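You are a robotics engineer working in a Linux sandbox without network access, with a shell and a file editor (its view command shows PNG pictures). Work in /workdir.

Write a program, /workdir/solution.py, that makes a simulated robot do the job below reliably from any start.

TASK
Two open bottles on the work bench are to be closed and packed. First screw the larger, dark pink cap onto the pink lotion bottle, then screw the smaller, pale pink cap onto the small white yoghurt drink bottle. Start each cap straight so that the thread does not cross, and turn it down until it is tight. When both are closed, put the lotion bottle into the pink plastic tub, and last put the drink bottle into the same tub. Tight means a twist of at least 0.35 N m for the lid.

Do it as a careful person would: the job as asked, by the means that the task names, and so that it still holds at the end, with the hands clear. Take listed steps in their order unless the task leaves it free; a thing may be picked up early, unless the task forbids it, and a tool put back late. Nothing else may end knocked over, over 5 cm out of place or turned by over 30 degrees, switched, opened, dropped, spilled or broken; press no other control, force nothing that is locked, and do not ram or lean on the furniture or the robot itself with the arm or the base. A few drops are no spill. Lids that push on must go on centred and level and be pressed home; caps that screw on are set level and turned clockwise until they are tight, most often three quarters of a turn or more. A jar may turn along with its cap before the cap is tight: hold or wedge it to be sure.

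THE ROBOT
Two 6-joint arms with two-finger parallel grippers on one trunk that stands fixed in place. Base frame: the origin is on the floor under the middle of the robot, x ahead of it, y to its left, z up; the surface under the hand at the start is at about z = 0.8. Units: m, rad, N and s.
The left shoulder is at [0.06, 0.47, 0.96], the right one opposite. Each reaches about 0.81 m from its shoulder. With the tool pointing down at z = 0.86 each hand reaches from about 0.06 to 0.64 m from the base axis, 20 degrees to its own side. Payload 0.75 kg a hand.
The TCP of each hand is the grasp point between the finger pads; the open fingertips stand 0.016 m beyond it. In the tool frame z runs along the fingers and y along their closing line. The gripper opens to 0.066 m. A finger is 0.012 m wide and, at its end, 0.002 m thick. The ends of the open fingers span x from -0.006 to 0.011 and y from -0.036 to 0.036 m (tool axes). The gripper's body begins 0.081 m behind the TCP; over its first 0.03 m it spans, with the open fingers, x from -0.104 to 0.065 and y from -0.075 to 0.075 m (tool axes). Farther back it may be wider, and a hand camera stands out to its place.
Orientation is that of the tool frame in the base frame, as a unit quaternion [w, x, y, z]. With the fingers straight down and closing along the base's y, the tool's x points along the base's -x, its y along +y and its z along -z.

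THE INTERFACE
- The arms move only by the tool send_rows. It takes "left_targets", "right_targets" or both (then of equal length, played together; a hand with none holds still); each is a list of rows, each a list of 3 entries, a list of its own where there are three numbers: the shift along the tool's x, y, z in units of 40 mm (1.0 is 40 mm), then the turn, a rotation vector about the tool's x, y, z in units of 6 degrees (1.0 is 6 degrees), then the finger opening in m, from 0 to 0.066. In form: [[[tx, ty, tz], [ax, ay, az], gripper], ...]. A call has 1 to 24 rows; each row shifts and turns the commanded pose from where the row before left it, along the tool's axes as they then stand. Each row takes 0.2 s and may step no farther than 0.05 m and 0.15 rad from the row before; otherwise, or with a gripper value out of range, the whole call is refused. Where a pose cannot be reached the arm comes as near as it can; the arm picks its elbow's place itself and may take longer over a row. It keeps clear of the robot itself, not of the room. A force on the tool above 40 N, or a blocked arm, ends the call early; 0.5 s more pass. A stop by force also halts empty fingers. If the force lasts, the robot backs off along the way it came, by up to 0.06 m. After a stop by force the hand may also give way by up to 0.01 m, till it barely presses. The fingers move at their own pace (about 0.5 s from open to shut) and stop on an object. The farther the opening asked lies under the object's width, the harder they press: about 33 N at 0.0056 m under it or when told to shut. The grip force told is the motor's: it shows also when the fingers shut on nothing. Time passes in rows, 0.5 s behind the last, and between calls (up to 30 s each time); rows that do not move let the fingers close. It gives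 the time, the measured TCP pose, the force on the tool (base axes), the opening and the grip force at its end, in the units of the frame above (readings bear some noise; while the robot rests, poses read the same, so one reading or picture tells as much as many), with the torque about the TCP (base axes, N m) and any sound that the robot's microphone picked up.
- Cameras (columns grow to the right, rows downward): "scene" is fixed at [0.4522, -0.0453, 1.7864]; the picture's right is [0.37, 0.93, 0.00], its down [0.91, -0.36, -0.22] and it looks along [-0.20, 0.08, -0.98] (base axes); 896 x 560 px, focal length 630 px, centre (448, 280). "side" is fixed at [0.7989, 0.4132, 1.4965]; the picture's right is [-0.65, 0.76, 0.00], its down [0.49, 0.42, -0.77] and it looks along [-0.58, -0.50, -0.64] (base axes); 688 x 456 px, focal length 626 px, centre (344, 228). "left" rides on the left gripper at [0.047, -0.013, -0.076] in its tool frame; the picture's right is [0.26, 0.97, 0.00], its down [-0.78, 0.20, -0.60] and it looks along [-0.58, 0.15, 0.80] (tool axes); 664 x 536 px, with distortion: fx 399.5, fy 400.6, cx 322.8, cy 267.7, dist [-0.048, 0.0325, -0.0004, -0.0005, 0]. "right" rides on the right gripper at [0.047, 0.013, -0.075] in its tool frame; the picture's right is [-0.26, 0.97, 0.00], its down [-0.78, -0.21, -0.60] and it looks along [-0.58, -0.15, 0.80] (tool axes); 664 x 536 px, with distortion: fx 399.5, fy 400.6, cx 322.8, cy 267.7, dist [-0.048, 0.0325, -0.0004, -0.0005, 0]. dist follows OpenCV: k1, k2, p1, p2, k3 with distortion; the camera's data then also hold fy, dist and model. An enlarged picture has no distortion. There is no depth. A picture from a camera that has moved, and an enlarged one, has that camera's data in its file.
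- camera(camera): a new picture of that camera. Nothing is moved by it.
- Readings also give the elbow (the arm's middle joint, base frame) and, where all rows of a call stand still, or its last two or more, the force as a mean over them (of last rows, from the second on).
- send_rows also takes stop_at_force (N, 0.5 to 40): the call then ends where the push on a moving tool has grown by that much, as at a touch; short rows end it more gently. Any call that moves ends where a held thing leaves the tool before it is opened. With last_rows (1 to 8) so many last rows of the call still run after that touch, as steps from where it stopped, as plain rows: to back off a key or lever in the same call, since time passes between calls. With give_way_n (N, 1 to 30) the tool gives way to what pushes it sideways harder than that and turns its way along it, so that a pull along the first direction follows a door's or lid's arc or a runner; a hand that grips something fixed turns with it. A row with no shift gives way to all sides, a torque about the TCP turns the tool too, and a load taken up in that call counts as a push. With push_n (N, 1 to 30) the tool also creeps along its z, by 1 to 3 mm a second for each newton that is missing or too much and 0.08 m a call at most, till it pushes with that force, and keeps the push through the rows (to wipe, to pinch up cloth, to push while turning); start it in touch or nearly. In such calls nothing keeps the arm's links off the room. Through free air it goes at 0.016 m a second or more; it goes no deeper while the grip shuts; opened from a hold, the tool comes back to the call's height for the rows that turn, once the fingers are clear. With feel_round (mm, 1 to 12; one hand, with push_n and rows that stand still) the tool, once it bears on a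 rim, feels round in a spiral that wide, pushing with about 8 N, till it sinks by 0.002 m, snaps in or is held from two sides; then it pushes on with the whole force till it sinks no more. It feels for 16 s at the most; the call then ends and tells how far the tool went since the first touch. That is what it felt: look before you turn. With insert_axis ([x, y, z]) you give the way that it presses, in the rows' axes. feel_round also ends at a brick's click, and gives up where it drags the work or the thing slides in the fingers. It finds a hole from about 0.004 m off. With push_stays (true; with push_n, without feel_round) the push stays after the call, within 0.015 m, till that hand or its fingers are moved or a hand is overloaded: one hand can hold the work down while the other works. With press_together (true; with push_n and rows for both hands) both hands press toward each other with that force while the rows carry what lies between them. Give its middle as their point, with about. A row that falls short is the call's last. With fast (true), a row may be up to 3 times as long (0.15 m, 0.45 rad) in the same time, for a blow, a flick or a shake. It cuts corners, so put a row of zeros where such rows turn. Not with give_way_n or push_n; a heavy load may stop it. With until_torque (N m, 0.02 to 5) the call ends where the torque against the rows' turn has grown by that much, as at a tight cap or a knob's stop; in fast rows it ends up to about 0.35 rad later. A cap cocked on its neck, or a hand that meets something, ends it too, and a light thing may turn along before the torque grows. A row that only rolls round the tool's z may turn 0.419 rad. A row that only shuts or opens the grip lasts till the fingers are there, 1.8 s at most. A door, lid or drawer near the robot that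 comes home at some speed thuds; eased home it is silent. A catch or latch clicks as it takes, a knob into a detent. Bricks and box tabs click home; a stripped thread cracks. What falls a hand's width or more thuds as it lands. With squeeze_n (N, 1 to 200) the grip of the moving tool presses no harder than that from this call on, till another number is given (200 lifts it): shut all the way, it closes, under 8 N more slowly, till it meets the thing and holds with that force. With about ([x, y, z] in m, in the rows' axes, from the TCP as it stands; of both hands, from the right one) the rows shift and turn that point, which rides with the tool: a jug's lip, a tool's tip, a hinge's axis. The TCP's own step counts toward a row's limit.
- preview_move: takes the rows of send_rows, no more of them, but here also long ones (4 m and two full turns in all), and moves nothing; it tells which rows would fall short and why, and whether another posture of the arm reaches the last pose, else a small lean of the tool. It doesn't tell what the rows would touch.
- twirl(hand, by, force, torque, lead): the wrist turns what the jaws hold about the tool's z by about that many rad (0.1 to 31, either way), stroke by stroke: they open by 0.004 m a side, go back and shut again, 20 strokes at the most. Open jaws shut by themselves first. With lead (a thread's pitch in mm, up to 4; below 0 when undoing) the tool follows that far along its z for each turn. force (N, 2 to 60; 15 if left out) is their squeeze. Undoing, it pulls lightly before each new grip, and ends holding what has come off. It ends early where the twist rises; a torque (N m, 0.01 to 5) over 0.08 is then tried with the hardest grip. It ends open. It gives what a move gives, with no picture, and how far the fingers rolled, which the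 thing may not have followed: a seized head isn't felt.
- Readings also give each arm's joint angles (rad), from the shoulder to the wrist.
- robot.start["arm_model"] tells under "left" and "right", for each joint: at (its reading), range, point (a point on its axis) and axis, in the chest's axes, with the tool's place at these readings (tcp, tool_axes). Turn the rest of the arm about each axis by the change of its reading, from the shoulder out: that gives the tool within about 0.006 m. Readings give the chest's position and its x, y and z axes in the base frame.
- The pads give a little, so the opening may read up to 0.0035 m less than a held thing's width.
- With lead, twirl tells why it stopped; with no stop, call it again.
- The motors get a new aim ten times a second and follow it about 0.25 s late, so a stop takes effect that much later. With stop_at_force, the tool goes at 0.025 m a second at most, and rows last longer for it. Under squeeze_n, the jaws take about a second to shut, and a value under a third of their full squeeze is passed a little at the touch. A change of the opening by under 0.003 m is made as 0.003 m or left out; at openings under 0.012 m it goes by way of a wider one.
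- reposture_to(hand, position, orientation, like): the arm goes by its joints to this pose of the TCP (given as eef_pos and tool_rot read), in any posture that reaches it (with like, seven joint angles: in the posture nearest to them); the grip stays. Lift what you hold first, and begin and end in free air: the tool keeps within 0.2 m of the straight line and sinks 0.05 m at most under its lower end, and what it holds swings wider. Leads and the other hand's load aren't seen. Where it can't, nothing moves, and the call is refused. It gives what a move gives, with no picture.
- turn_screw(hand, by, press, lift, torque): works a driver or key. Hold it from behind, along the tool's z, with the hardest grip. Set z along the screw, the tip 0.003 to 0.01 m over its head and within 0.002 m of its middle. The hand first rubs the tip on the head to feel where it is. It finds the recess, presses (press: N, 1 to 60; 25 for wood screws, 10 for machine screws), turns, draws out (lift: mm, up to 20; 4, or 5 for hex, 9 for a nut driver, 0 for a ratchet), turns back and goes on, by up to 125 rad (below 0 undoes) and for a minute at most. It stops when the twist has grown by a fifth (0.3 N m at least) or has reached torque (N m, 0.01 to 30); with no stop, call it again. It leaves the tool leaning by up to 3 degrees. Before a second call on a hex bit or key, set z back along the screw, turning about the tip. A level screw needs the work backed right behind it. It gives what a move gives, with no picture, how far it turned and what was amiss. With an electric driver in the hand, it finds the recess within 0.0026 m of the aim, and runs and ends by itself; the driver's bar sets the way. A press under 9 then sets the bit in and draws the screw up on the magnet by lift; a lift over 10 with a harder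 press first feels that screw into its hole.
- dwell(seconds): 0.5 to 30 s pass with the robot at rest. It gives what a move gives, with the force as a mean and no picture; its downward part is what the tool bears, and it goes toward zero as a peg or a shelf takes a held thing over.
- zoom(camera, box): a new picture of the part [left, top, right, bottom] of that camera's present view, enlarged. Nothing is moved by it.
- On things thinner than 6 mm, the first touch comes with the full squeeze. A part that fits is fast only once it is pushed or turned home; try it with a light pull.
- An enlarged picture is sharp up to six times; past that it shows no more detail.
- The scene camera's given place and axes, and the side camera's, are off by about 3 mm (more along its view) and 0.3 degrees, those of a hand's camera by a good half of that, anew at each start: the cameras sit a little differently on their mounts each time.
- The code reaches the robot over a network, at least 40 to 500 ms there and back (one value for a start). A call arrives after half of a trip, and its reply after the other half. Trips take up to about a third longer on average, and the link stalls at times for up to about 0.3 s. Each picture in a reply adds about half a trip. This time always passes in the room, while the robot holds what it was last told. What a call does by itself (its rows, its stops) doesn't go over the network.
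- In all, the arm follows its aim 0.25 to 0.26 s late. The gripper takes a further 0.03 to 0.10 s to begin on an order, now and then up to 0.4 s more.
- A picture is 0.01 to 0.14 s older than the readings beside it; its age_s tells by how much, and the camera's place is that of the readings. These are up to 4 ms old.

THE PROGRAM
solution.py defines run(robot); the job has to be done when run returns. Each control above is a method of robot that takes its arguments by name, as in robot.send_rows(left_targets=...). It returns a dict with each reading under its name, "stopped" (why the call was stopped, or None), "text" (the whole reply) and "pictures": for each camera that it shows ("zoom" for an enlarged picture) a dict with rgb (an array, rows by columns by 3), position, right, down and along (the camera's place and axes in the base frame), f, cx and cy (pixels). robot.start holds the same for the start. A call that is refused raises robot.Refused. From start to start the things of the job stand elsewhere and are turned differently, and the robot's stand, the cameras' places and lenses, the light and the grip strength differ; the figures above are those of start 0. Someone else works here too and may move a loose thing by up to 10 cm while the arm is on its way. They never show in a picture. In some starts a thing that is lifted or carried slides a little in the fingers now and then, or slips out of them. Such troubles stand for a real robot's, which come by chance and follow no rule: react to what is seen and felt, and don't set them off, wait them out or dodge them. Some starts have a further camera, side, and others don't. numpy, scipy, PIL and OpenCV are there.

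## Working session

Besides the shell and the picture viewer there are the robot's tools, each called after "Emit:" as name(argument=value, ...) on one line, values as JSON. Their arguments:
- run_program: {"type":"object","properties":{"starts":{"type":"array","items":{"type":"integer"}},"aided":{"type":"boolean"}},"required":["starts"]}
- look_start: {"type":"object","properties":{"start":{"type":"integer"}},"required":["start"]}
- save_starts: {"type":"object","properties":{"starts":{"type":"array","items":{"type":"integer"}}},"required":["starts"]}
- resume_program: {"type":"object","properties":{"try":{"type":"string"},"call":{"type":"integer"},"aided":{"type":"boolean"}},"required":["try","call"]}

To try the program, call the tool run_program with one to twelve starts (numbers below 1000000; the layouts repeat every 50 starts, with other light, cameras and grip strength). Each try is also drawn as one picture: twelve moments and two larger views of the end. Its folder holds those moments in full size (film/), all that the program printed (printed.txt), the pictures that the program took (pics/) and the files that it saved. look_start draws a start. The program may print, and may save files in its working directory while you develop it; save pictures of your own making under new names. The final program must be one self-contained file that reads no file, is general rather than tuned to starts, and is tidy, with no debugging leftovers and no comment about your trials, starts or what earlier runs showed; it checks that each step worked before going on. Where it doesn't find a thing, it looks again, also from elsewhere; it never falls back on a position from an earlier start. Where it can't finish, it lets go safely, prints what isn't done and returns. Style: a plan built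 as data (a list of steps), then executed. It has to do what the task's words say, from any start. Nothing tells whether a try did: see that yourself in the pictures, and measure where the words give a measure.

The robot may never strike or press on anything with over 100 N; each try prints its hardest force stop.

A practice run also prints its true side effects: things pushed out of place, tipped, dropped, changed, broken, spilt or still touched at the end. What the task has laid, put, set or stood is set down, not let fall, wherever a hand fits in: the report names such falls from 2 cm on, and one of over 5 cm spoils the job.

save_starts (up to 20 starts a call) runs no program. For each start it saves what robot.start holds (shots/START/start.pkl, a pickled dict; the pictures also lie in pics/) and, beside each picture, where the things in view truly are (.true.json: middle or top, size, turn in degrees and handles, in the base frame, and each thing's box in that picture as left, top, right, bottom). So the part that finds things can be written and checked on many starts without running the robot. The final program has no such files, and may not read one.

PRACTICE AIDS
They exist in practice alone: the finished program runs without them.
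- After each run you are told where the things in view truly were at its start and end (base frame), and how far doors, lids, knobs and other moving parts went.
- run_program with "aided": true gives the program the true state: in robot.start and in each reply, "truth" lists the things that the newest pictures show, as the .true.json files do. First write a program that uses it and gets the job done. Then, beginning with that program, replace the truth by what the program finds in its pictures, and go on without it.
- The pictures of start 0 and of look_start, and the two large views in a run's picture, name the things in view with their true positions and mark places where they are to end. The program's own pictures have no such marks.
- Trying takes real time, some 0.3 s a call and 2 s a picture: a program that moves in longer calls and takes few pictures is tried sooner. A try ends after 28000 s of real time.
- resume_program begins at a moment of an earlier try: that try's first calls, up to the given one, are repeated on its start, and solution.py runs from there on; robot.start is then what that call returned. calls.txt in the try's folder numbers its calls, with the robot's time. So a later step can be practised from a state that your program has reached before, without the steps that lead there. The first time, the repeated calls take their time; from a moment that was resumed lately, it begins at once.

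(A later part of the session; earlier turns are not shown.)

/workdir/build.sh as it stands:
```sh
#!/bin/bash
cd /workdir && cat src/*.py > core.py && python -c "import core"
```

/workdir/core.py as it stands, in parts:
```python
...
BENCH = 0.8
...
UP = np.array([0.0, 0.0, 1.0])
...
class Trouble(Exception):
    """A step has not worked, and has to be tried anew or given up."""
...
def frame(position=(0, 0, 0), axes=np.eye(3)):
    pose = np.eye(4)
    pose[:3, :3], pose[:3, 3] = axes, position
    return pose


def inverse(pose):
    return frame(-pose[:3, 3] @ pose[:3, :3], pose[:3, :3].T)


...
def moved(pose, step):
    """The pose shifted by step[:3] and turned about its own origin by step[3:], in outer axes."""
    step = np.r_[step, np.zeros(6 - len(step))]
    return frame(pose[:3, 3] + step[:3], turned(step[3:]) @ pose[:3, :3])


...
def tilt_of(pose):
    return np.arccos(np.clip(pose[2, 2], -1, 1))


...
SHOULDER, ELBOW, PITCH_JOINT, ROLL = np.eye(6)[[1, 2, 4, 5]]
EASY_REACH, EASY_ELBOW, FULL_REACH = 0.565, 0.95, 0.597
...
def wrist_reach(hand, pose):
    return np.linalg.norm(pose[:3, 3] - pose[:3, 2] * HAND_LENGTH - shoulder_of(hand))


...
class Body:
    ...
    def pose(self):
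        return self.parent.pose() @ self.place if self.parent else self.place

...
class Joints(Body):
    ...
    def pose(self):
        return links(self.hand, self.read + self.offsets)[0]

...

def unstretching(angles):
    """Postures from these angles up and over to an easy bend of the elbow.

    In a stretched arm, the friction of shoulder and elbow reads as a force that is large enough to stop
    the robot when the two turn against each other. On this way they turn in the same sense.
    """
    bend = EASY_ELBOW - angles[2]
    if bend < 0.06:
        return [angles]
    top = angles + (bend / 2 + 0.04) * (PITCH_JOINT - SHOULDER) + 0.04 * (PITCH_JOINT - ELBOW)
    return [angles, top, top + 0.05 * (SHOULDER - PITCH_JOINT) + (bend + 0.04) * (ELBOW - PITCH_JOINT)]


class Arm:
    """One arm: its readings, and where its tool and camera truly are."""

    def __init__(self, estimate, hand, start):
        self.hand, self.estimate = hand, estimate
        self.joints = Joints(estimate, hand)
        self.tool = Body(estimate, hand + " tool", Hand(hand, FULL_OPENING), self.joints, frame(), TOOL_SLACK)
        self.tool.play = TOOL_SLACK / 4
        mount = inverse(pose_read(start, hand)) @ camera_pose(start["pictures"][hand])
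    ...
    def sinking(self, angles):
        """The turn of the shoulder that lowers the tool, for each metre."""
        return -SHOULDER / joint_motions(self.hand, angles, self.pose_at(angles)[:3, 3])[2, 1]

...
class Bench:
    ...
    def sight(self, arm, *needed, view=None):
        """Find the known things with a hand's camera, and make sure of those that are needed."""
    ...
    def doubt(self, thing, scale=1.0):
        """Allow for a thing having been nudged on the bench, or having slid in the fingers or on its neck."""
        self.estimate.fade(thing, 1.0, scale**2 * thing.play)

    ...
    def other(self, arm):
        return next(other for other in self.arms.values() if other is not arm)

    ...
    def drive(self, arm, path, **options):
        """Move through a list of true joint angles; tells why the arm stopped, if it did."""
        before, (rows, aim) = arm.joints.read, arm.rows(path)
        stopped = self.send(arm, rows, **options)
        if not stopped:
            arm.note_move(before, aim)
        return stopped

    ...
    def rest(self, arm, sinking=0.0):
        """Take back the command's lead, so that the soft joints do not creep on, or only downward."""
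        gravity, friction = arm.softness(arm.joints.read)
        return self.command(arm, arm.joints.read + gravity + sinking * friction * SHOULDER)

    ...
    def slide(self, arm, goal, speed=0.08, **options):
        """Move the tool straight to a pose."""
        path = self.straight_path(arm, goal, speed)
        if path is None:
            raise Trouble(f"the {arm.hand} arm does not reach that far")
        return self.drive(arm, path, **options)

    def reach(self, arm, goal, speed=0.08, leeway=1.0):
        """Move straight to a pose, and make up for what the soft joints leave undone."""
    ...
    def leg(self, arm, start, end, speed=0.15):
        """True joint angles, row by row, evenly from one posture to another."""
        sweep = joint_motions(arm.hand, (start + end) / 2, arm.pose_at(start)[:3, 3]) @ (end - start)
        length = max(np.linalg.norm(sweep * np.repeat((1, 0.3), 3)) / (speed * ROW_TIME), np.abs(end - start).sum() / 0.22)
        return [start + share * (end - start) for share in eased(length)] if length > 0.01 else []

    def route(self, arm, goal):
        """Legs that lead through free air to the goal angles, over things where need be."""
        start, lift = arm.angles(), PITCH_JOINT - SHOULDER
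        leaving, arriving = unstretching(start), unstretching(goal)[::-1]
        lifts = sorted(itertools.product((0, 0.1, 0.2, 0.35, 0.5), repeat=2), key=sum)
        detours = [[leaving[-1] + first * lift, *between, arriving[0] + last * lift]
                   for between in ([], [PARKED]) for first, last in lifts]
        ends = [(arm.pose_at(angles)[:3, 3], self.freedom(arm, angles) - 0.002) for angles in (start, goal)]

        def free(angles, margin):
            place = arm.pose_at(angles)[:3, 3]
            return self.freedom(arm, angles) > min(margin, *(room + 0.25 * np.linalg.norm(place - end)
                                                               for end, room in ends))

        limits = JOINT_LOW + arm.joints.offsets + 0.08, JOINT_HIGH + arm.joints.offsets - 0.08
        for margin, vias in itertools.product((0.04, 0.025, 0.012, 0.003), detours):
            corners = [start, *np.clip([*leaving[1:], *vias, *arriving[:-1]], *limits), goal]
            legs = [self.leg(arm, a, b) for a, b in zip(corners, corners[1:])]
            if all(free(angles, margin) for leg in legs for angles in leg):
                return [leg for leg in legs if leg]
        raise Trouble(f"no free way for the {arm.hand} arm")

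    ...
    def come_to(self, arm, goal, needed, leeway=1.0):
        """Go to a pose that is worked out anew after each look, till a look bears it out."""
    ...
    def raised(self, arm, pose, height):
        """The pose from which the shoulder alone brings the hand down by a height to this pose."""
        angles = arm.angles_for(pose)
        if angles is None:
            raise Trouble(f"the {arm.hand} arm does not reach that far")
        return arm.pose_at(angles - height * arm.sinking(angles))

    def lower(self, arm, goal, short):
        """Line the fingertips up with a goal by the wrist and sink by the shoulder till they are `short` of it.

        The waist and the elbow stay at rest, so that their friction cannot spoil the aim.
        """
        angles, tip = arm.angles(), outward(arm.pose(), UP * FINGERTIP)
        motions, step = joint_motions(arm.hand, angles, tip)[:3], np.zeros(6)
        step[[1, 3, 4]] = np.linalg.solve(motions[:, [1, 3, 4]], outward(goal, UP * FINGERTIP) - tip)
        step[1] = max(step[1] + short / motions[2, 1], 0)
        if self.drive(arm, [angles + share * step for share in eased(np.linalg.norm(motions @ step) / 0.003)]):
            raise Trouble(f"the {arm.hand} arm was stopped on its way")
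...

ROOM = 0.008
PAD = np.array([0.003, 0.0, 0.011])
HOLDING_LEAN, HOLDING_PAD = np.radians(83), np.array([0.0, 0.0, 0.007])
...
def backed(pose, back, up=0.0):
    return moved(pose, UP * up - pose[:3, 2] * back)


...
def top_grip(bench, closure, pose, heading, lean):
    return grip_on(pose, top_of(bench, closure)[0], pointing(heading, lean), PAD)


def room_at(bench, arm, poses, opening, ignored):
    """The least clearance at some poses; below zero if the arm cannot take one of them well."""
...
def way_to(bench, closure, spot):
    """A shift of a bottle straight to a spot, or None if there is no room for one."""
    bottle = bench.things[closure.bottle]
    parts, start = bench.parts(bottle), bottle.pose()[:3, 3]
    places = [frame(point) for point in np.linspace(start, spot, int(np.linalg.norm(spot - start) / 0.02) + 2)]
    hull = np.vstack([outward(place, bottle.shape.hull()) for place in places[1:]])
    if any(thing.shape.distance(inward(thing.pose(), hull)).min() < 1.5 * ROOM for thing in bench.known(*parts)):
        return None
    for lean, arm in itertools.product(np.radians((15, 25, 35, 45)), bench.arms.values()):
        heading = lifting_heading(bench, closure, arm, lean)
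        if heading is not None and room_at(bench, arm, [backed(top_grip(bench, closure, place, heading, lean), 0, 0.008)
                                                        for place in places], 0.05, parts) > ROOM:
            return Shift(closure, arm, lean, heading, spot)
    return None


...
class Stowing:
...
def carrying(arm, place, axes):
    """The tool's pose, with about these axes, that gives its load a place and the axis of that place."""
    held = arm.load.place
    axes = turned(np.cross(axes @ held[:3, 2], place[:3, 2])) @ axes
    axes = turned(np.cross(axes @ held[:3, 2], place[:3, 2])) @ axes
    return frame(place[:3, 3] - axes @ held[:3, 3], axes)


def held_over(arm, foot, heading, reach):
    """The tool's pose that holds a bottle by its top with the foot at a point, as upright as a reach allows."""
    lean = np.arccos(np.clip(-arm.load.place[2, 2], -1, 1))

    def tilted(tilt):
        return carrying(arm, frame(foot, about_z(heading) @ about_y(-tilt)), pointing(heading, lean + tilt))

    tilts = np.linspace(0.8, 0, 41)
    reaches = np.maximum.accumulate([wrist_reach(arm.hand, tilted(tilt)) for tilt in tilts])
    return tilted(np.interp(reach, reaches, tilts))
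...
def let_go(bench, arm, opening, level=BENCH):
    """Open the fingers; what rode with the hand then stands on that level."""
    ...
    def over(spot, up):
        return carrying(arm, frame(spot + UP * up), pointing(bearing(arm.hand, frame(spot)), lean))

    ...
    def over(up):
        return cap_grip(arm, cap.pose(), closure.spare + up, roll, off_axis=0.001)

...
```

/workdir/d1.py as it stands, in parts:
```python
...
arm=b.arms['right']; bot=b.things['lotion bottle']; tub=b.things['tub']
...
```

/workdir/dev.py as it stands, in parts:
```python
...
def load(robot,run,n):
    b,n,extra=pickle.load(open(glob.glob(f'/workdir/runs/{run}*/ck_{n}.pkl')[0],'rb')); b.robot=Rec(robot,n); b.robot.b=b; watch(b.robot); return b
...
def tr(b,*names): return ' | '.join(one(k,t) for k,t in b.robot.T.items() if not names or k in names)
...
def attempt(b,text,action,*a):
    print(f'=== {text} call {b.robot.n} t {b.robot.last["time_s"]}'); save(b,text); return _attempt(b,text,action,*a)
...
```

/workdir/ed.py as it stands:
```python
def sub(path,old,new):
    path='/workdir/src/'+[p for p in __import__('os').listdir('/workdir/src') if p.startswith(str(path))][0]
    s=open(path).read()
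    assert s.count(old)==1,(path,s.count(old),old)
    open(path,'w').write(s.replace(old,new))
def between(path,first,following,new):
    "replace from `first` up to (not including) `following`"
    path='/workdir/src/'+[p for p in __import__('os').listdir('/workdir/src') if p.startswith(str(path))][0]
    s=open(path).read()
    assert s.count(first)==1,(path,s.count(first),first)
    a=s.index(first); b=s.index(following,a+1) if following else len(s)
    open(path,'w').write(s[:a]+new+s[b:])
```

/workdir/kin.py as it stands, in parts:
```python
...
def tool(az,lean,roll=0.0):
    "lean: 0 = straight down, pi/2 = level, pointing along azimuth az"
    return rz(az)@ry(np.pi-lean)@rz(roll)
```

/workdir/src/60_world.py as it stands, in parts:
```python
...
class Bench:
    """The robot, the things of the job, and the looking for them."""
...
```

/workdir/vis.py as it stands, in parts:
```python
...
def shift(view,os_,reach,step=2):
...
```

```bash
cd /workdir && cat src/90_steps.py
```

```text
# ---------------------------------------------------------------- taking and letting go

LOOKOUTS = ((0.25, 0.1, 0.3), (0.33, 0.3, 1.2), (0.25, 0.25, -0.3))


def cast(bench, closure):
    """The arm that turns, the arm that holds, the bottle and the cap."""
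    return (bench.arms[closure.capper], bench.arms[closure.holder],
            bench.things[closure.bottle], bench.things[closure.cap])


def shut_on(bench, arm, thing, width):
    bench.rest(arm)
    bench.set_fingers(arm, 0.0)
    if not width - 0.006 < arm.width < width + 0.001:
        raise Trouble(f"the {arm.hand} hand has missed the {thing.name}")
    arm.load = thing


def grip(bench, arm, thing, height, width):
    """Shut the fingers on a thing at a height of it; from then on it rides with the hand."""
    shut_on(bench, arm, thing, width)
    place = inverse(arm.pose()) @ thing.pose()
    axis, between = unit(place[:3, 2] * (1, 0, 1)), outward(place, UP * height) * (1, 0, 1)
    play = lever(-axis * height) @ IN_FINGERS @ lever(-axis * height).T
    thing.settle(arm.tool, frame(between - axis * height, turned(np.cross(place[:3, 2], axis)) @ place[:3, :3]), play, play)


def let_go(bench, arm, opening, level=BENCH):
    """Open the fingers; what rode with the hand then stands on that level."""
    bench.rest(arm)
    thing, arm.load = arm.load, None
    bench.set_fingers(arm, opening)
    if thing and thing.parent is arm.tool:
        thing.settle(None, frame((*thing.pose()[:2, 3], level)), SET_DOWN)


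def lookouts(bench):
    """Views of the whole bench: from the fixed cameras first, and then from the hands at several places."""
    for name in sorted(bench.fixed):
        yield bench.zoom(name, np.array(list(itertools.product((0.22, 0.7), (-0.3, 0.3), (0.8, 0.9)))))
    for name in sorted(bench.fixed):
        yield bench.picture(name)
    for (x, y, heading), arm in itertools.product(LOOKOUTS, bench.arms.values()):
        if arm.load is None:
            bench.set_fingers(arm, FULL_OPENING)
            bench.fly(arm, frame((x, y * SIDE[arm.hand], 1.1), pointing(-heading * SIDE[arm.hand], 0.1)))
            yield bench.picture(arm.hand)
            bench.travel(arm, PARKED)


def survey(bench):
    """With both arms out of the way, find all things that are not in a hand."""
    for arm in bench.arms.values():
        bench.travel(arm, PARKED)
    missing = [thing for thing in bench.things.values()
               if bench.carrier(thing) is None and thing not in bench.tight and not bench.in_tub(thing)]
    for view in lookouts(bench):
        for thing in bench.known():
            bench.doubt(thing)
        matches = bench.follow_all(view)
        missing = [thing for thing in missing if not bench.seen(thing, matches) and not bench.found(view, thing)]
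        if not missing:
            break
    else:
        raise Trouble("not to be seen: " + ", ".join(thing.name for thing in missing))
    for arm in bench.arms.values():
        bench.travel(arm, PARKED)
    bench.surveyed = True
    for arm in bench.arms.values():
        if arm.load and arm.load.name in BOTTLES:
            put_aside(bench, arm)


def look_over(bench, arm, thing, heading):
    """Look at a thing from above and behind, which also tells where the hand truly is."""
    point = thing.pose()[:3, 3] * (1, 1, 0) + on_circle(-0.12, BENCH + 0.21, heading)
    bench.fly(arm, frame(point, pointing(heading, max(0.3, least_lean(arm.hand, point, heading) + 0.1))))
    bench.doubt(thing)
    bench.sight(arm, thing)


def lift_bottle(bench, closure, arm, heading, lean):
    """Take a bottle by its top and lift it just off the bench."""
    bottle, (height, width) = bench.things[closure.bottle], top_of(bench, closure)

    def near(back, up):
        return lambda: backed(top_grip(bench, closure, bottle.pose(), heading, lean), back, up)

    look_over(bench, arm, bottle, heading)
    bench.set_fingers(arm, width + 0.018)
    bench.fly(arm, near(0.05, 0.02)())
    bench.sight(arm, bottle)
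    bench.come_to(arm, near(0.015, 0.008), [bottle], leeway=2)
    bench.come_to(arm, near(0, 0), [bottle])
    grip(bench, arm, bottle, height, width)
    bench.reach(arm, moved(arm.pose(), UP * 0.008), leeway=2)
    bench.sight(arm, bottle)


def set_down(bench, arm, spot):
    """Lower the load upright onto a spot of the bench, let go and draw back."""
    thing = arm.load
    bench.slide(arm, carrying(arm, frame(spot - UP * 0.003), arm.pose()[:3, :3]), speed=0.02)
    let_go(bench, arm, arm.width + 0.018)
    bench.slide(arm, backed(arm.pose(), 0.05, 0.02))
    bench.sight(arm, thing)


def put_aside(bench, arm):
    """Set what a hand carries down on a free spot of the bench."""
    place, lean = arm.load.pose()[:3, 3], np.arccos(np.clip(-arm.load.place[2, 2], -1, 1))

    def over(spot, up):
        return carrying(arm, frame(spot + UP * up), pointing(bearing(arm.hand, frame(spot)), lean))

    spot = roomiest(sorted(WORK_SPOTS, key=lambda spot: np.linalg.norm(spot - place)), lambda spot: room_at(
        bench, arm, [over(spot, up) for up in (0, 0.04)], arm.width + 0.018, []), ample=0.03)
    if spot is None:
        raise Trouble(f"there is no room to put down the {arm.load.name}")
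    bench.fly(arm, over(spot, 0.04))
    bench.sight(arm)
    bench.reach(arm, over(spot, 0.01), speed=0.04, leeway=4)
    set_down(bench, arm, spot)
    bench.travel(arm, PARKED)


def withdraw(bench):
    """Take the hands out of the work, the upper one first. Only what is freely carried stays in them."""
    for arm in sorted(bench.arms.values(), key=lambda arm: -arm.pose()[2, 3]):
        load = arm.load
        if load and load.parent is arm.tool and load.pose()[2, 3] < BENCH + 0.02 and not bench.over_tub(load):
            if load.pose()[2, 3] > BENCH + 0.003:
                bench.slide(arm, moved(arm.pose(), UP * (BENCH - load.pose()[2, 3])), speed=0.02)
            load = None
        if load is None or load.parent is not arm.tool:
            let_go(bench, arm, max(arm.opening, arm.width + 0.018) if arm.load or arm.opening == 0 else arm.opening)
        if bench.freedom(arm, arm.angles()) < 0.015 and not (arm.load and arm.load.name in BOTTLES):
            bench.slide(arm, backed(arm.pose(), 0.045, 0.003), speed=0.05)
        bench.travel(arm, PARKED)


def shift_bottle(bench, shift):
    arm, bottle = shift.arm, bench.things[shift.closure.bottle]
    lift_bottle(bench, shift.closure, arm, shift.heading, shift.lean)
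    axes = pointing(shift.heading, shift.lean)
    bench.reach(arm, carrying(arm, frame(shift.spot + UP * 0.008), axes), speed=0.04, leeway=4)
    bench.doubt(bottle)
    bench.sight(arm, bottle)
    set_down(bench, arm, shift.spot)
    bench.travel(arm, PARKED)


def arrange(bench, closure, suits):
    """Shift bottles, closed ones by choice, till the bench suits."""
    bottle = bench.things[closure.bottle]
    others = [other for other in CLOSURES if other is not closure and not packed(bench, other)]
    order = sorted([closure, *others], key=lambda each: not closed(bench, each))

    def apart():
        return all(np.linalg.norm(step_between(bottle.pose(), bench.things[other.bottle].pose())[:3]) > 0.2
                   for other in others)

    for _ in range(3):
        if suits():
            return
        shift = helpful_shift(bench, order, suits) or (not apart() and helpful_shift(bench, others, apart))
        if not shift:
            break
        shift_bottle(bench, shift)
    if not suits():
        raise Trouble(f"there is no room to work on the {bottle.name}")


# ---------------------------------------------------------------- closing a bottle

FIRST_ROLL = -2.5
SNUG, ENOUGH, TIGHT = 0.2, 0.47, 0.58
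PITCH, LEVEL = 0.004, np.radians(4)


def make_room(bench, closure):
    arrange(bench, closure, lambda: workable(bench, closure))


def alight(bench, arm, goal):
    """Come down the last two centimetres onto a pose with the fingers downward."""
    bench.slide(arm, bench.raised(arm, goal, 0.009), speed=0.03)
    bench.rest(arm, sinking=1.0)
    for short in (0.005, 0.003):
        bench.lower(arm, goal, short)


def take_cap(bench, closure):
    arm, _, _, cap = cast(bench, closure)
    make_room(bench, closure)
    roll, width = taking_roll(bench, closure), 2 * cap.shape.radius
    if roll is None:
        raise Trouble(f"there is no room to take the {cap.name}")

    def over(up):
        return cap_grip(arm, cap.pose(), closure.spare + up, roll, off_axis=0.001)

    bench.set_fingers(arm, width + 0.018)
    bench.fly(arm, over(0.15))
    bench.doubt(cap)
    bench.sight(arm, cap)
    bench.come_to(arm, lambda: over(0.025), [cap], leeway=2.5)
    alight(bench, arm, over(0))
    bench.sight(arm, cap)
    bench.lower(arm, over(0), 0)
    grip(bench, arm, cap, cap.shape.height / 2, width)
    bench.slide(arm, moved(arm.pose(), UP * 0.05))
    bench.sight(arm, cap)


def hold_bottle(bench, closure):
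    capper, arm, bottle, _ = cast(bench, closure)
    aside = frame((0.3, bottle.pose()[1, 3] + 0.2 * SIDE[capper.hand], BENCH + 0.1))
    if capper.load:
        bench.fly(capper, cap_grip(capper, aside, 0, 0))
    heading = holding_heading(bench, closure)
    if heading is None:
        raise Trouble(f"there is no room to hold the {bottle.name}")
    far, near, there = (lambda way=way: backed(side_grip(bottle.pose(), closure.waist, heading), *way)
                        for way in HOLDING_APPROACH)
    bench.set_fingers(arm, FULL_OPENING)
    look_over(bench, arm, bottle, heading)
    bench.fly(arm, far())
    bench.sight(arm, bottle)
    bench.come_to(arm, near, [bottle], leeway=2)
    bench.come_to(arm, there, [bottle])
    grip(bench, arm, bottle, closure.waist, 2 * bottle.shape.radius)
    bench.rest(arm, sinking=0.7)
    bench.sight(arm, bottle)


def cap_on_neck(bottle, cap):
    """How high on the bottle the cap's lower edge is, and how far the cap is out of level."""
    place = inverse(bottle.pose()) @ cap.pose()
    return place[2, 3], tilt_of(place)


def inspect(bench, closure):
    """Look at the cap and the bottle from both hands, after touches that may have bent or shifted anything."""
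    arm, holder, bottle, cap = cast(bench, closure)
    for body in (arm.tool, holder.tool, bottle, cap):
        bench.doubt(body)
    from_below = bench.picture(holder.hand)
    bench.follow(from_below, bottle)
    bench.sight(arm, cap)
    bench.sight(holder, bottle, view=from_below)


def set_cap(bench, closure):
    """Dab the cap onto the neck, a little to one side or another if need be, till it drops over the rim."""
    arm, _, bottle, cap = cast(bench, closure)
    rim = bottle.shape.height

    def at(height, aside=0.0):
        return carrying(arm, bottle.pose() @ frame(UP * height + aside), pointing(bearing(arm.hand, bottle.pose()), 0, FIRST_ROLL))

    def dropped():
        return cap_on_neck(bottle, cap)[0] < rim - 0.0018

    bench.fly(arm, at(rim + 0.04))
    bench.doubt(cap, 2)
    inspect(bench, closure)
    for dab in range(10):
        bench.reach(arm, at(rim + 0.02), leeway=2.5)
        inspect(bench, closure)
        aside = on_circle(0.0004 * (dab // 2), 0, 2.4 * dab)
        alight(bench, arm, at(rim, aside))
        for short in (-0.003, -0.0005, -0.0005):
            if not dropped():
                bench.lower(arm, at(rim, aside), short)
        if dropped():
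            bench.lower(arm, moved(arm.pose(), UP * (closure.start - cap_on_neck(bottle, cap)[0])), -0.002)
            inspect(bench, closure)
            if dropped():
                cap.settle(bottle, frame(UP * cap_on_neck(bottle, cap)[0]), ON_NECK, ON_NECK)
                return
    raise Trouble(f"the {cap.name} does not go onto the neck")


def regrip_cap(bench, closure, roll):
    """Take the cap on its neck squarely, with the hand at this roll."""
    arm, _, bottle, cap = cast(bench, closure)

    def there(up=0.0):
        return cap_grip(arm, bottle.pose(), closure.fingers + up, roll)

    bench.roll(arm, SIDE[arm.hand] * (arm.angles() - arm.angles_for(there()))[5], 0.4)
    bench.come_to(arm, lambda: there(0.02), [cap], leeway=2.5)
    alight(bench, arm, there())
    bench.lower(arm, there(), 0)
    shut_on(bench, arm, cap, 2 * cap.shape.radius)


def leave_cap(bench, closure):
    arm, _, _, cap = cast(bench, closure)
    if arm.load:
        let_go(bench, arm, 2 * cap.shape.radius + 0.014)
        bench.slide(arm, moved(arm.pose(), UP * 0.025))


def wind(bench, arm, snug):
    """Turn the cap clockwise till it is tight, the fingers slip or the wrist's stroke is spent; gives the twist."""
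    twists, latest = [0.0], 0.0
    while SIDE[arm.hand] * arm.joints.read[5] > JOINT_LOW[5] + 0.3 and twists[-1] < TIGHT:
        if len(twists) > 12 and min(twists[-12:]) > SNUG:
            break
        angle = 0.05 if max(latest, *twists[-3:]) > SNUG or (snug and len(twists) < 6) else 0.24
        if bench.roll(arm, angle, 0.125, sink=PITCH * angle / (2 * np.pi)):
            raise Trouble(f"the {arm.hand} hand was stopped while turning")
        twists.append((latest + arm.moment[2]) / 2)
        latest = arm.moment[2]
    return max(twists[-4:])


def take_off(bench, closure):
    """Undo a cap that sits crooked, and lift it off."""
    arm, _, bottle, cap = cast(bench, closure)
    regrip_cap(bench, closure, -FIRST_ROLL)
    bench.roll(arm, 2 * FIRST_ROLL, 0.125, sink=-PITCH)
    grip(bench, arm, cap, cap.shape.height / 2, 2 * cap.shape.radius)
    bench.slide(arm, moved(arm.pose(), UP * 0.03), speed=0.03)


def screw_down(bench, closure):
    """Turn stroke by stroke, till the cap is down and has borne the full twist under two grips in a row."""
    arm, _, bottle, cap = cast(bench, closure)
    if arm.load is None:
        bench.set_fingers(arm, 2 * cap.shape.radius + 0.014)
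        bench.fly(arm, cap_grip(arm, bottle.pose(), bottle.shape.height + 0.025, FIRST_ROLL))
    borne = 0
    for _ in range(7):
        leave_cap(bench, closure)
        inspect(bench, closure)
        height, tilt = cap_on_neck(bottle, cap)
        if tilt > LEVEL:
            break
        regrip_cap(bench, closure, FIRST_ROLL)
        bench.rest(arm, sinking=1.0)
        borne = borne + 1 if wind(bench, arm, borne > 0) > ENOUGH else 0
        if borne == 2:
            break
    else:
        raise Trouble(f"the {cap.name} does not get tight")
    leave_cap(bench, closure)
    if tilt > LEVEL or height > closure.home + 0.0013:
        take_off(bench, closure)
        raise Trouble(f"the {cap.name} sat crooked")
    cap.settle(cap.parent, frame(UP * closure.home), OUTLINE_ERROR, 0 * OUTLINE_ERROR)
    bench.tight.add(cap)


def release_bottle(bench, closure):
    capper, arm, _, _ = cast(bench, closure)
    bench.slide(capper, moved(capper.pose(), UP * 0.02))
    bench.travel(capper, PARKED)
    let_go(bench, arm, FULL_OPENING)
    for back, up in ((0.045, 0.002), (0.013, 0.035)):
        bench.slide(arm, backed(arm.pose(), back, up))
    bench.travel(arm, PARKED)


# ---------------------------------------------------------------- packing a bottle

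def planned_stowing(bench, closure):
    taken = [thing.place[:3, 3] for thing in bench.parts(bench.things["tub"])[1:]]
    way = best_stowing(bench, [each for each in CLOSURES if not packed(bench, each)], taken)
    if way is None:
        raise Trouble(f"the {closure.bottle} cannot be brought into the tub")
    return way


def sink_into_tub(bench, way, height):
    """Bring the bottle's foot to a height over its spot. The elbow bends a little as the shoulder sinks."""
    arm = way.arm
    for _ in range(5):
        if not bench.drive(arm, bench.leg(arm, arm.angles(), stowing_angles(bench, way, height), speed=0.06)):
            return
    raise Trouble(f"the {arm.hand} arm was stopped over the tub")


def stowing_angles(bench, way, height):
    foot = outward(bench.things["tub"].pose(), way.spot + UP * height)
    angles = way.arm.angles_for(held_over(way.arm, foot, way.heading, way.reach + 0.025 * (height - way.gap)), PARKED)
    if angles is None:
        raise Trouble(f"the {way.arm.hand} arm does not reach into the tub")
    return angles


def pack(bench, closure):
    bottle, tub = bench.things[closure.bottle], bench.things["tub"]
    way = planned_stowing(bench, closure)
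    arm = way.arm
    arrange(bench, closure, lambda: lifting_heading(bench, closure, arm, way.lean) is not None)
    lift_bottle(bench, closure, arm, lifting_heading(bench, closure, arm, way.lean), way.lean)
    bench.fly(arm, bench.raised(arm, arm.pose(), TUB.height + 0.025))
    bench.travel(arm, stowing_angles(bench, way, TUB.height + 0.025))
    for thing in (bottle, tub):
        bench.doubt(thing)
    bench.sight(arm, bottle)
    bench.watch(tub)
    for height in (0.11, way.gap + 0.05, way.gap + 0.014):
        sink_into_tub(bench, way, height)
        bench.doubt(bottle)
        bench.sight(arm)
    sink_into_tub(bench, way, way.gap - 0.001)
    leaving = [stowing_angles(bench, way, way.gap + up) for up in (0.05, 0.11)]
    let_go(bench, arm, arm.width + 0.011, BENCH + TUB.floor)
    bottle.settle(tub, inverse(tub.pose()) @ bottle.pose(), SET_DOWN)
    for angles in leaving:
        bench.drive(arm, bench.leg(arm, arm.angles(), angles, speed=0.08))
    bench.travel(arm, PARKED)
    bench.doubt(tub, 3)
    bench.watch(tub)


# ---------------------------------------------------------------- the job

def closed(bench, closure):
    return bench.things[closure.cap] in bench.tight


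def packed(bench, closure):
    return bench.in_tub(bench.things[closure.bottle])


def cap_taken(bench, closure):
    return bench.things[closure.cap].parent is not None


def bottle_held(bench, closure):
    return closed(bench, closure) or bench.arms[closure.holder].load is bench.things[closure.bottle]


def cap_set(bench, closure):
    return bench.things[closure.cap].parent is bench.things[closure.bottle]


def bottle_free(bench, closure):
    return closed(bench, closure) and bench.arms[closure.holder].load is not bench.things[closure.bottle]


@dataclass(frozen=True)
class Step:
    text: str
    action: object
    done: object
    closure: Closure = None


def closing(closure):
    bottle, cap = closure.bottle, closure.cap
    return [Step(f"take the {cap}", take_cap, cap_taken, closure),
            Step(f"hold the {bottle}", hold_bottle, bottle_held, closure),
            Step(f"set the {cap} level on the {bottle}", set_cap, cap_set, closure),
            Step(f"screw the {cap} tight", screw_down, closed, closure),
            Step(f"let go of the {bottle}", release_bottle, bottle_free, closure)]


PLAN = [Step("find the things", lambda bench, _: survey(bench), lambda bench, _: bench.surveyed),
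        *closing(LOTION_CLOSURE),
        *closing(DRINK_CLOSURE),
        Step("put the lotion bottle into the tub", pack, packed, LOTION_CLOSURE),
        Step("put the drink bottle into the tub", pack, packed, DRINK_CLOSURE)]

ATTEMPTS = 5


def still_to_do(bench):
    return [step for step in PLAN if not step.done(bench, step.closure)]


def attempt(bench, text, action, *arguments):
    """Do something, and tell whether it has worked."""
    try:
        action(bench, *arguments)
    except (Trouble, bench.robot.Refused) as trouble:
        print(f"Could not {text}: {trouble}.")
        return False
    return True


def give_up(bench):
    for arm in bench.arms.values():
        if arm.load:
            attempt(bench, f"put down the {arm.load.name}", put_aside, arm)
    print("Not done: " + "; ".join(step.text for step in still_to_do(bench)) + ".")


def carry_out(bench):
    failures = dict.fromkeys(PLAN, 0)
    while steps := still_to_do(bench):
        step = steps[0]
        if not attempt(bench, step.text, step.action, step.closure):
            failures[step] += 1
            bench.surveyed = False
            any(attempt(bench, "take the hands away", withdraw) for _ in range(3))
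            if failures[step] == ATTEMPTS:
                return give_up(bench)
    print("Both bottles are closed and in the tub.")


def run(robot):
    carry_out(Bench(robot))
```

```bash
cd /workdir && cat dev.py ev.sh ov.py ed.py d1.py; ls runs | tail -30
```

```text
"dev harness: counts calls, keeps overlays and checkpoints"
import core, pickle, os, sys, cv2, time, traceback
from dbg import *
def names_of(T):
    out={}
    for t in T or []:
        if 'centre' in t and 'size' in t:
            n=t['name']; k='lot' if n.startswith('lotion') else 'dri' if n.startswith('yog') else 'tub' if 'strainer tub' in n else ('lar' if max(t['size'])>0.036 else 'sma') if n=='lid' else None
            if k and t['centre'][2]<1.38 and t['centre'][0]<0.8: out[k]=t
    return out
def one(k,t): return f"{k} {t['centre'][0]*1e3:.0f},{t['centre'][1]*1e3:.0f},{t['foot_top_z'][0]*1e3:.0f} y{t['yaw']:.0f} t{t['tilt']}"
class Rec:
    def __init__(s,robot,n=0):
        s._r=robot; s.start=robot.start; s.Refused=robot.Refused; s.n=n; s.truth=robot.start.get('truth'); s.last=robot.start; s.T=names_of(s.truth); s.b=None; s.held=set()
    def __getattr__(s,name):
        f=getattr(s._r,name)
        def call(**k):
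            r=f(**k); s.n+=1
            if r.get('truth'):
                s.truth=r['truth']; held={t.name[:3] for t in s.b.things.values() if s.b.carrier(t)} if s.b else set()
                for key,t in names_of(s.truth).items():
                    o=s.T.get(key)
                    if o and key not in held|s.held and (np.linalg.norm(np.subtract(o['centre'],t['centre']))>0.004 or abs(o['tilt']-t['tilt'])>4): print(f'  [{s.n}] MOVED',one(key,o),'->',one(key,t))
                    s.T[key]=t
                s.held=held
            if 'left_eef_pos' in r: s.last=r
            if r.get('stopped'): print(f'  [{s.n}] STOP',r['stopped'][:110])
            extra=[l for l in r.get('text','').split('\n') if l and not l.startswith(('left_','right_','time_s','chest','left joints','right joints','stops so far','stopped in','head pan'))]
            if extra and name not in('camera','zoom'): print(f'  [{s.n}] TEXT',' | '.join(extra)[:300])
            return r
        return call
def watch(rec):
    os.makedirs('ov',exist_ok=True)
    fa=core.Bench.follow_all; vo=core.Bench.view_of; se=core.Bench.search
    def view_of(b,name,pic):
        v=vo(b,name,pic); v.tag=f'{rec.n:03d}_{name}'; v.M={}; return v
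    def note(v,M):
        v.M.update({k:m for k,m in M.items() if m}); cv2.imwrite(f'ov/{v.tag}.jpg',draw(v,v.M.values(),1,text=v.tag))
    def follow_all(b,v,*a,**k):
        M=fa(b,v,*a,**k); note(v,M); print(f'  {v.tag}',' '.join(f'{t.name[:3]}:{say(m)}' for t,m in M.items()),rel(b)); return M
    def search(b,v,t,*a,**k):
        m=se(b,v,t,*a,**k); note(v,{t:m}); print(f'  {v.tag} search {t.name} {say(m)}',(t.pose()[:3,3]*1000).round() if m else '',one('true',rec.T[t.name[:3]]) if t.name[:3] in rec.T else ''); return m
    core.Bench.view_of=view_of; core.Bench.follow_all=follow_all; core.Bench.search=search
def save(b,name,extra=None):
    r=b.robot; b.robot=None; pickle.dump((b,r.n,extra),open(f'ck_{r.n}.pkl','wb')); b.robot=r
def load(robot,run,n):
    b,n,extra=pickle.load(open(glob.glob(f'/workdir/runs/{run}*/ck_{n}.pkl')[0],'rb')); b.robot=Rec(robot,n); b.robot.b=b; watch(b.robot); return b
def fresh(robot):
    rec=Rec(robot); watch(rec); rec.b=core.Bench(rec); return rec.b
def err(a,b): s=step_between(b,a); return np.r_[s[:3]*1000,np.degrees(s[3:])]
def tr(b,*names): return ' | '.join(one(k,t) for k,t in b.robot.T.items() if not names or k in names)
def rel(b):
    "estimated and true place of a cap over its bottle"
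    out=''
    for c in core.CLOSURES:
        bot,cap=b.things[c.bottle],b.things[c.cap]
        if not bot.placed() or not cap.placed() or b.carrier(bot) is None or cap in b.tight: continue
        e=(cap.pose()[:3,3]-outward(bot.pose(),UP*bot.shape.height))*1e3
        if np.abs(e).max()>70: continue
        tb,tc=b.robot.T.get(c.bottle[:3]),b.robot.T.get(c.cap[:3])
        out+=f' est {e.round(1)} t{np.degrees(core.cap_on_neck(bot,cap)[1]):.1f} bt{np.degrees(tilt_of(bot.pose())):.1f}'
        if tb and tc: out+=f" true {(np.array([*tc['centre'][:2],tc['foot_top_z'][0]])-[*tb['centre'][:2],tb['foot_top_z'][0]+bot.shape.height])*1e3} ct{tc['tilt']} bt{tb['tilt']} bz{tb['foot_top_z'][0]*1e3:.0f}"
    return out
_attempt=core.attempt
def attempt(b,text,action,*a):
    print(f'=== {text} call {b.robot.n} t {b.robot.last["time_s"]}'); save(b,text); return _attempt(b,text,action,*a)
core.attempt=attempt
def play(b):
    try: core.carry_out(b)
    except Exception: print('CRASH'); traceback.print_exc(file=sys.stdout)
    print('END',b.robot.n,b.robot.last['time_s'],f'cpu {time.process_time():.0f}',tr(b))
_wind=core.wind
def wind(b,arm,*a):
    ro=core.Bench.roll; T=[]
    def roll(b,*a,**k): r=ro(b,*a,**k); T.append(f'{arm.moment[2]*100:.0f}/{b.other(arm).moment[2]*100:.0f}'); return r
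    core.Bench.roll=roll
    try: return _wind(b,arm,*a)
    finally: core.Bench.roll=ro; print('  WIND',' '.join(T))
core.wind=wind
_shift=core.shift_bottle
def shift_bottle(b,s):
    print(f'  SHIFT {s.closure.bottle} {s.arm.hand} lean {np.degrees(s.lean):.0f} from {(b.things[s.closure.bottle].pose()[:2,3]*1e3).round()} to {(s.spot[:2]*1e3).round()} call {b.robot.n}'); _shift(b,s); print('   shifted',tr(b,s.closure.bottle[:3]))
core.shift_bottle=shift_bottle
_ps=core.planned_stowing
def planned(b,c): w=_ps(b,c); print(f'  STOW {w.arm.hand} {w.spot*1e3} head {np.degrees(w.heading):.0f} lean {np.degrees(w.lean):.0f} gap {w.gap*1e3:.0f} reach {w.reach}'); return w
core.planned_stowing=planned
_lg=core.let_go
def let_go(b,arm,*a,**k):
    if arm.load and arm.load.parent is arm.tool: print(f'  LETGO est {(arm.load.pose()[:3,3]*1e3).round()} t{np.degrees(tilt_of(arm.load.pose())):.0f} true',tr(b,arm.load.name[:3]))
    _lg(b,arm,*a,**k)
core.let_go=let_go
def start_log(): sys.stdout=open('log.txt','w',buffering=1)
#!/bin/bash
# events of a run
for d in /workdir/runs/$1*; do echo "## $(basename $d)"; grep -E "${2:-Could not|MOVED|STOP|TEXT|CRASH|Error|Not done|^END|SHIFT|STOW|LETGO}" $d/log.txt | cut -c1-${3:-170}; done
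import sys,glob,cv2
from mont import mont
run=sorted(glob.glob(f'runs/{sys.argv[1]}*'))[0]
fs=sorted(glob.glob(run+'/ov/*.jpg'))
if sys.argv[2]!='all': want=eval(sys.argv[2]); fs=[f for f in fs if int(f.split('/')[-1][:3]) in want]
cv2.imwrite('v/m.png',mont([cv2.imread(f) for f in fs],int(sys.argv[3]),int(sys.argv[4])))
def sub(path,old,new):
    path='/workdir/src/'+[p for p in __import__('os').listdir('/workdir/src') if p.startswith(str(path))][0]
    s=open(path).read()
    assert s.count(old)==1,(path,s.count(old),old)
    open(path,'w').write(s.replace(old,new))
def between(path,first,following,new):
    "replace from `first` up to (not including) `following`"
    path='/workdir/src/'+[p for p in __import__('os').listdir('/workdir/src') if p.startswith(str(path))][0]
    s=open(path).read()
    assert s.count(first)==1,(path,s.count(first),first)
    a=s.index(first); b=s.index(following,a+1) if following else len(s)
    open(path,'w').write(s[:a]+new+s[b:])
from dbg import *
import core
b,n,_=pickle.load(open('runs/042_start97/ck_354.pkl','rb'))
arm=b.arms['right']; bot=b.things['lotion bottle']; tub=b.things['tub']
print('angles',arm.angles(),'read',arm.joints.read,'off',arm.joints.offsets,'reach',wrist_reach('right',arm.pose()))
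print('foot',bot.pose()[:3,3],np.degrees(tilt_of(bot.pose())),'tub',tub.pose()[:3,3],'held',arm.load.place.round(3))
way=Stowing(0,arm,np.array([.028,-.008,.004]),np.radians(19),np.radians(34),0,0.597)
for h in(0.177,0.11,0.05,0.014,0):
    foot=outward(tub.pose(),way.spot+UP*h); p=held_over(arm,foot,way.heading,way.reach+0.025*h)
    print(h,wrist_reach('right',p),wrist_reach('right',p@inverse(arm.tool.place)),joints_for('right',p@inverse(arm.tool.place)),arm.angles_for(p,PARKED))
print('freedom',b.freedom(arm,arm.angles()))
for leg in b.route(arm,PARKED):
    print('leg',len(leg),leg[-1])
    for a in leg[::3]: print('   ',(arm.pose_at(a)@arm.load.place)[:3,3]*1e3,round(b.freedom(arm,a)*1e3))
030_start0
031_start0
032_start0
033_start0
033_start7
034_start0
034_start7
035_start0
036_start0
037_start0
038_start1
038_start2
038_start3
038_start4
039_start4
040_start4
041_start1
041_start2
041_start4
041_start47
041_start5
041_start6
042_start1
042_start5
042_start7
042_start8
042_start9
042_start97
043_start8
044_start8
```

```bash
cd /workdir && cp -r src old/src_044 && cat > e1.py <<'EOF'
from ed import *
between(50,'def unstretching(angles):','class Arm:','''def way_up(angles, lift):
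    """Postures from these angles up by a lift of the shoulder, and over to an easy bend of the elbow.

    In a stretched arm, the friction of shoulder and elbow reads as a force that is large enough to stop
    the robot when the two turn against each other. On this way they turn in the same sense.
    """
    bend, top = EASY_ELBOW - angles[2], angles + lift * (PITCH_JOINT - SHOULDER)
    if bend < 0.06:
        return [top]
    top = top + (bend / 2 + 0.04) * (PITCH_JOINT - SHOULDER) + 0.04 * (PITCH_JOINT - ELBOW)
    return [top, top + 0.05 * (SHOULDER - PITCH_JOINT) + (bend + 0.04) * (ELBOW - PITCH_JOINT)]


''')
sub(70,'''        start, lift = arm.angles(), PITCH_JOINT - SHOULDER
        leaving, arriving = unstretching(start), unstretching(goal)[::-1]
        lifts = sorted(itertools.product((0, 0.1, 0.2, 0.35, 0.5), repeat=2), key=sum)
        detours = [[leaving[-1] + first * lift, *between, arriving[0] + last * lift]
''','''        start = arm.angles()
        lifts = sorted(itertools.product((0, 0.1, 0.2, 0.35, 0.5), repeat=2), key=sum)
        detours = [[*way_up(start, first), *between, *way_up(goal, last)[::-1]]
''')
sub(70,"corners = [start, *np.clip([*leaving[1:], *vias, *arriving[:-1]], *limits), goal]","corners = [start, *np.clip(vias, *limits), goal]")
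sub(70,'''    def lower(self, arm, goal, short):''','''    def heave(self, arm, height):
        """Raise or sink the hand by the shoulder alone; gives the share of the way that it has gone."""
        angles, before = arm.angles(), arm.pose()[2, 3]
        self.drive(arm, self.leg(arm, angles, angles - height * arm.sinking(angles), speed=0.03))
        return (arm.pose()[2, 3] - before) / height

    def lower(self, arm, goal, short):''')
sub(80,"[wrist_reach(arm.hand, tilted(tilt)) for tilt in tilts]","[wrist_reach(arm.hand, tilted(tilt) @ inverse(arm.tool.place)) for tilt in tilts]")
sub(80,"ROOM = 0.008\n","ROOM, CARRIED = 0.008, 0.02\n")
sub(80,'''        if heading is not None and room_at(bench, arm, [backed(top_grip(bench, closure, place, heading, lean), 0, 0.008)
                                                        for place in places], 0.05, parts) > ROOM:''','''        if heading is not None and room_at(bench, arm, [backed(top_grip(bench, closure, place, heading, lean), 0, up)
                                                        for place in places for up in (0, CARRIED)], 0.05, parts) > ROOM:''')
sub(90,'''def let_go(bench, arm, opening, level=BENCH):
    """Open the fingers; what rode with the hand then stands on that level."""
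    bench.rest(arm)
''','''def let_go(bench, arm, opening, level=BENCH):
    """Open the fingers; what rode with the hand then stands on that level."""
    bench.rest(arm, sinking=0.5)
''')
sub(90,'''    bench.reach(arm, moved(arm.pose(), UP * 0.008), leeway=2)
    bench.sight(arm, bottle)
''','''    bench.heave(arm, CARRIED + 0.004)
    bench.sight(arm, bottle)
''')
between(90,'def set_down(bench, arm, spot):','def put_aside','''def touch_down(bench, arm):
    """Sink the load straight onto the bench, till the bench is felt to hold the hand up."""
    bench.rest(arm, sinking=1.0)
    gap, shares = arm.load.pose()[2, 3] - BENCH, [1.0]
    if gap > 0.006:
        bench.heave(arm, 0.003 - gap)
    while max(shares[-2:]) > 0.5:
        if len(shares) > 10:
            raise Trouble(f"the {arm.load.name} does not come to stand")
        shares.append(bench.heave(arm, -0.003))


def set_down(bench, arm, spot):
    """Stand the load upright on a spot of the bench, let go and draw back."""
    thing, axes = arm.load, arm.pose()[:3, :3]
    bench.doubt(thing)
    bench.come_to(arm, lambda: bench.raised(arm, carrying(arm, frame(spot), axes), CARRIED), [thing], leeway=3)
    touch_down(bench, arm)
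    let_go(bench, arm, arm.width + 0.018)
    bench.heave(arm, 0.015)
    bench.slide(arm, backed(arm.pose(), 0.045, 0.01))
    bench.sight(arm, thing)


''')
sub(90,'''    bench.sight(arm)
    bench.reach(arm, over(spot, 0.01), speed=0.04, leeway=4)
    set_down(bench, arm, spot)
''','''    bench.sight(arm)
    set_down(bench, arm, spot)
''')
sub(90,'''            if load.pose()[2, 3] > BENCH + 0.003:
                bench.slide(arm, moved(arm.pose(), UP * (BENCH - load.pose()[2, 3])), speed=0.02)
''','''            touch_down(bench, arm)
''')
sub(90,"load.pose()[2, 3] < BENCH + 0.02 and","load.pose()[2, 3] < BENCH + 0.012 and")
sub(90,'''    bench.reach(arm, carrying(arm, frame(shift.spot + UP * 0.008), axes), speed=0.04, leeway=4)
    bench.doubt(bottle)
    bench.sight(arm, bottle)
''','''    bench.slide(arm, carrying(arm, frame(shift.spot + UP * (CARRIED + 0.004)), axes), speed=0.04)
''')
sub(90,'''    arm, bottle = shift.arm, bench.things[shift.closure.bottle]
    lift_bottle''','''    arm = shift.arm
    lift_bottle''')
EOF
python e1.py && ./build.sh && python d1.py | cut -c1-200 | head -60; grep -n "===\|SHIFT" runs/042_start8/log.txt | head -20
```

```text
angles [ 0.82  0.77  0.39 -0.33  1.33  0.47] read [ 0.83  0.76  0.39 -0.31  1.28  0.5 ] off [-0.    0.01 -0.   -0.02  0.06 -0.03] reach 0.5987256178681051
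foot [ 0.56 -0.04  0.98] 7.476405112233103 tub [ 0.59 -0.04  0.8 ] held [[-0.32 -0.76 -0.57  0.07]
 [-0.92  0.39  0.01 -0.  ]
 [ 0.21  0.52 -0.82  0.1 ]
 [ 0.    0.    0.    1.  ]]
0.177 0.5970903792757236 0.6014245257458236 [ 0.82  0.75  0.44 -0.34  1.29  0.47] [ 0.82  0.75  0.44 -0.34  1.29  0.47]
0.11 0.5954459855466835 0.5997493170419856 [ 0.8   0.83  0.48 -0.29  1.26  0.47] [ 0.8   0.83  0.48 -0.29  1.26  0.47]
0.05 0.5868780414760079 0.5910028397658833 [ 0.79  0.84  0.64 -0.28  1.13  0.51] [ 0.79  0.84  0.64 -0.28  1.13  0.51]
0.014 0.5768810849833301 0.5807898241257318 [ 0.79  0.83  0.77 -0.3   1.01  0.55] [ 0.79  0.83  0.77 -0.3   1.01  0.55]
0 0.5735568269008166 0.5773757682114921 [ 0.79  0.84  0.81 -0.31  0.97  0.56] [ 0.79  0.84  0.81 -0.31  0.97  0.56]
freedom 0.04171424847619574
leg 12 [ 0.82  0.35  0.35 -0.33  1.79  0.47]
    [555.23 -39.53 993.83] 51
    [ 526.93  -69.16 1053.75] 99
    [ 492.88 -102.66 1108.14] 157
    [ 453.61 -139.51 1156.26] 213
leg 10 [ 0.82  0.4   0.95 -0.33  1.14  0.47]
    [ 439.33 -153.46 1170.52] 232
    [ 476.53 -122.21 1120.92] 173
    [ 503.02  -95.65 1062.27] 110
    [ 515.88  -78.12 1008.17] 54
leg 18 [ 0.1 -0.4  1.5  0.   1.7  0. ]
    [ 516.4   -93.47 1012.41] 59
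    [ 508.2  -182.48 1035.58] 103
    [ 482.35 -263.4  1054.69] 254
    [ 441.84 -333.07 1069.51] 267
    [ 390.15 -389.21 1079.85] 276
    [ 331.07 -430.45 1085.53] 281
1:=== find the things call 0 t 0.0
8:=== take the large cap call 7 t 21.9
9:  SHIFT lotion bottle left lean 15 from [350.  27.] to [330.  40.] call 7
24:=== hold the lotion bottle call 56 t 85.3
30:=== set the large cap level on the lotion bottle call 76 t 112.0
37:=== screw the large cap tight call 92 t 132.7
46:=== let go of the lotion bottle call 151 t 199.5
48:=== take the small cap call 160 t 219.2
49:  SHIFT drink bottle left lean 35 from [442.  10.] to [ 390. -100.] call 160
59:=== take the hands away call 186 t 251.9
60:=== find the things call 192 t 262.4
82:=== take the hands away call 222 t 329.9
83:=== find the things call 228 t 335.1
105:=== take the hands away call 258 t 403.4
106:=== find the things call 264 t 408.7
113:=== take the small cap call 271 t 418.5
114:  SHIFT drink bottle right lean 35 from [ 658. -205.] to [ 390. -200.] call 271
117:=== take the hands away call 273 t 422.7
118:=== find the things call 279 t 431.4
124:=== take the small cap call 286 t 439.1
```

```bash
cd /workdir && python - <<'EOF'
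from ed import *
sub(90,"load.pose()[2, 3] < BENCH + 0.012 and","load.pose()[2, 3] < BENCH + 2 * CARRIED and")
s=open('dev.py').read()
s=s.replace("def start_log()","""_hv=core.Bench.heave
def heave(b,arm,h):
    r=_hv(b,arm,h)
    if arm.load: print(f'  heave {h*1e3:.0f} share {r:.2f} est z {arm.load.pose()[2,3]*1e3:.1f} t{np.degrees(tilt_of(arm.load.pose())):.1f} fz {arm.force[2]:.1f}',tr(b,arm.load.name[:3]))
    return r
core.Bench.heave=heave
def start_log()""")
open('dev.py','w').write(s)
EOF
./build.sh; cat > solution.py <<'EOF'
import sys; sys.path.insert(0,'/workdir')
from dev import *
def run(robot):
    start_log(); b=load(robot,'042_start8',160)
    core.attempt(b,'room',core.make_room,core.DRINK_CLOSURE)
    print('END',b.robot.n,tr(b))
EOF
```

```text
(no output)
```

Emit:
resume_program(try="042_start8", call=160, aided=true)

```text
start 8: the program ran to its end; ended at 262 s after 29 calls; force stops 0; side effects: none; picture: runs/045_start8/film.png
truly, at the start (base frame, m): lotion bottle middle [0.354, 0.027, 0.858], turned -141.0 degrees; yoghurt drink middle [0.44, 0.008, 0.851], turned 86.0 degrees; pink strainer tub top [0.551, -0.09, 0.804], turned 1.0 degrees; lid middle [0.3, 0.18, 0.81], turned -90.0 degrees; lid middle [0.3, -0.2, 0.805], turned -90.0 degrees; pink strainer tub middle [0.551, -0.09, 0.876], turned 1.0 degrees; stiff noodle dough bar middle [0.5, 0.31, 0.821], turned -86.0 degrees
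truly, at the end (base frame, m): lotion bottle middle [0.329, 0.036, 0.858], turned -142.0 degrees; yoghurt drink middle [0.391, -0.102, 0.851], turned 86.0 degrees; pink strainer tub top [0.551, -0.09, 0.804], turned 1.0 degrees; takeaway cup middle [0.53, -0.49, 0.848], turned -90.0 degrees; sauce dish middle [0.32, -0.65, 0.812], turned -90.0 degrees; stiff noodle dough bar middle [0.5, 0.31, 0.821], turned -86.0 degrees
truly, parts that move: cake press lever turns from 0 (shut) to 44 (open) degrees: -0 at the start, -0 to -0 on the way, -0 at the end; cup sealer power switch turns from -10 (shut) to 10 (open) degrees: -10 at the start, -10 to -10 on the way, -10 at the end; sesame mill drawer slides from 0 (shut) to 74 (open) mm: 0 at the start, 0 to 0 on the way, 0 at the end; cup sealer lever turns from 0 (shut) to 44 (open) degrees: -0 at the start, -0 to -0 on the way, -0 at the end; sesame mill crank turns from 0 (shut) to 360 (open) degrees: -0 at the start, -0 to -0 on the way, -0 at the end
```

```bash
cd /workdir && cut -c1-200 runs/045_start8/log.txt
```

```text
=== room call 160 t 219.2
  SHIFT drink bottle left lean 35 from [442.  10.] to [ 390. -100.] call 160
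  162_left dri:0.90/1.00/1.00 lar:0.95/1.00/1.00 tub:0.98/1.00/0.93 sma:1.00/1.00/0.58 lot:1.00/1.00/0.24 
  165_left tub:0.94/1.00/0.57 dri:0.88/1.00/0.45 
  167_left tub:0.90/1.00/0.50 dri:0.89/1.00/0.54 
  171_left dri:0.91/1.00/0.66 tub:1.00/1.00/0.31 
  heave 24 share 0.77 est z 818.5 t1.9 fz -3.4 dri 443,6,817 y86 t2
  175_left dri:0.92/1.00/0.54 tub:0.85/1.00/0.34 
  178_left dri:0.90/1.00/0.53 tub:0.76/1.00/0.33 
  heave -15 share 0.95 est z 803.6 t0.7 fz 2.2 dri 391,-101,804 y86 t0
  heave -3 share 0.94 est z 800.7 t0.6 fz 1.7 dri 390,-101,801 y86 t0
  heave -3 share 0.30 est z 799.8 t0.5 fz 3.1 dri 390,-101,800 y86 t0
  heave -3 share 0.03 est z 799.7 t0.5 fz -0.4 dri 390,-102,800 y86 t0
  LETGO est [ 392. -101.  800.] t0 true dri 390,-102,800 y86 t0
  188_left tub:0.69/1.00/0.63 dri:0.87/1.00/0.40 
   shifted dri 391,-102,800 y86 t0
END 189 lot 329,36,800 y-142 t0 | dri 391,-102,800 y86 t0 | lar 329,36,900 y134 t0 | tub 551,-90,800 y1 t0 | sma 300,-200,800 y-90 t0
```

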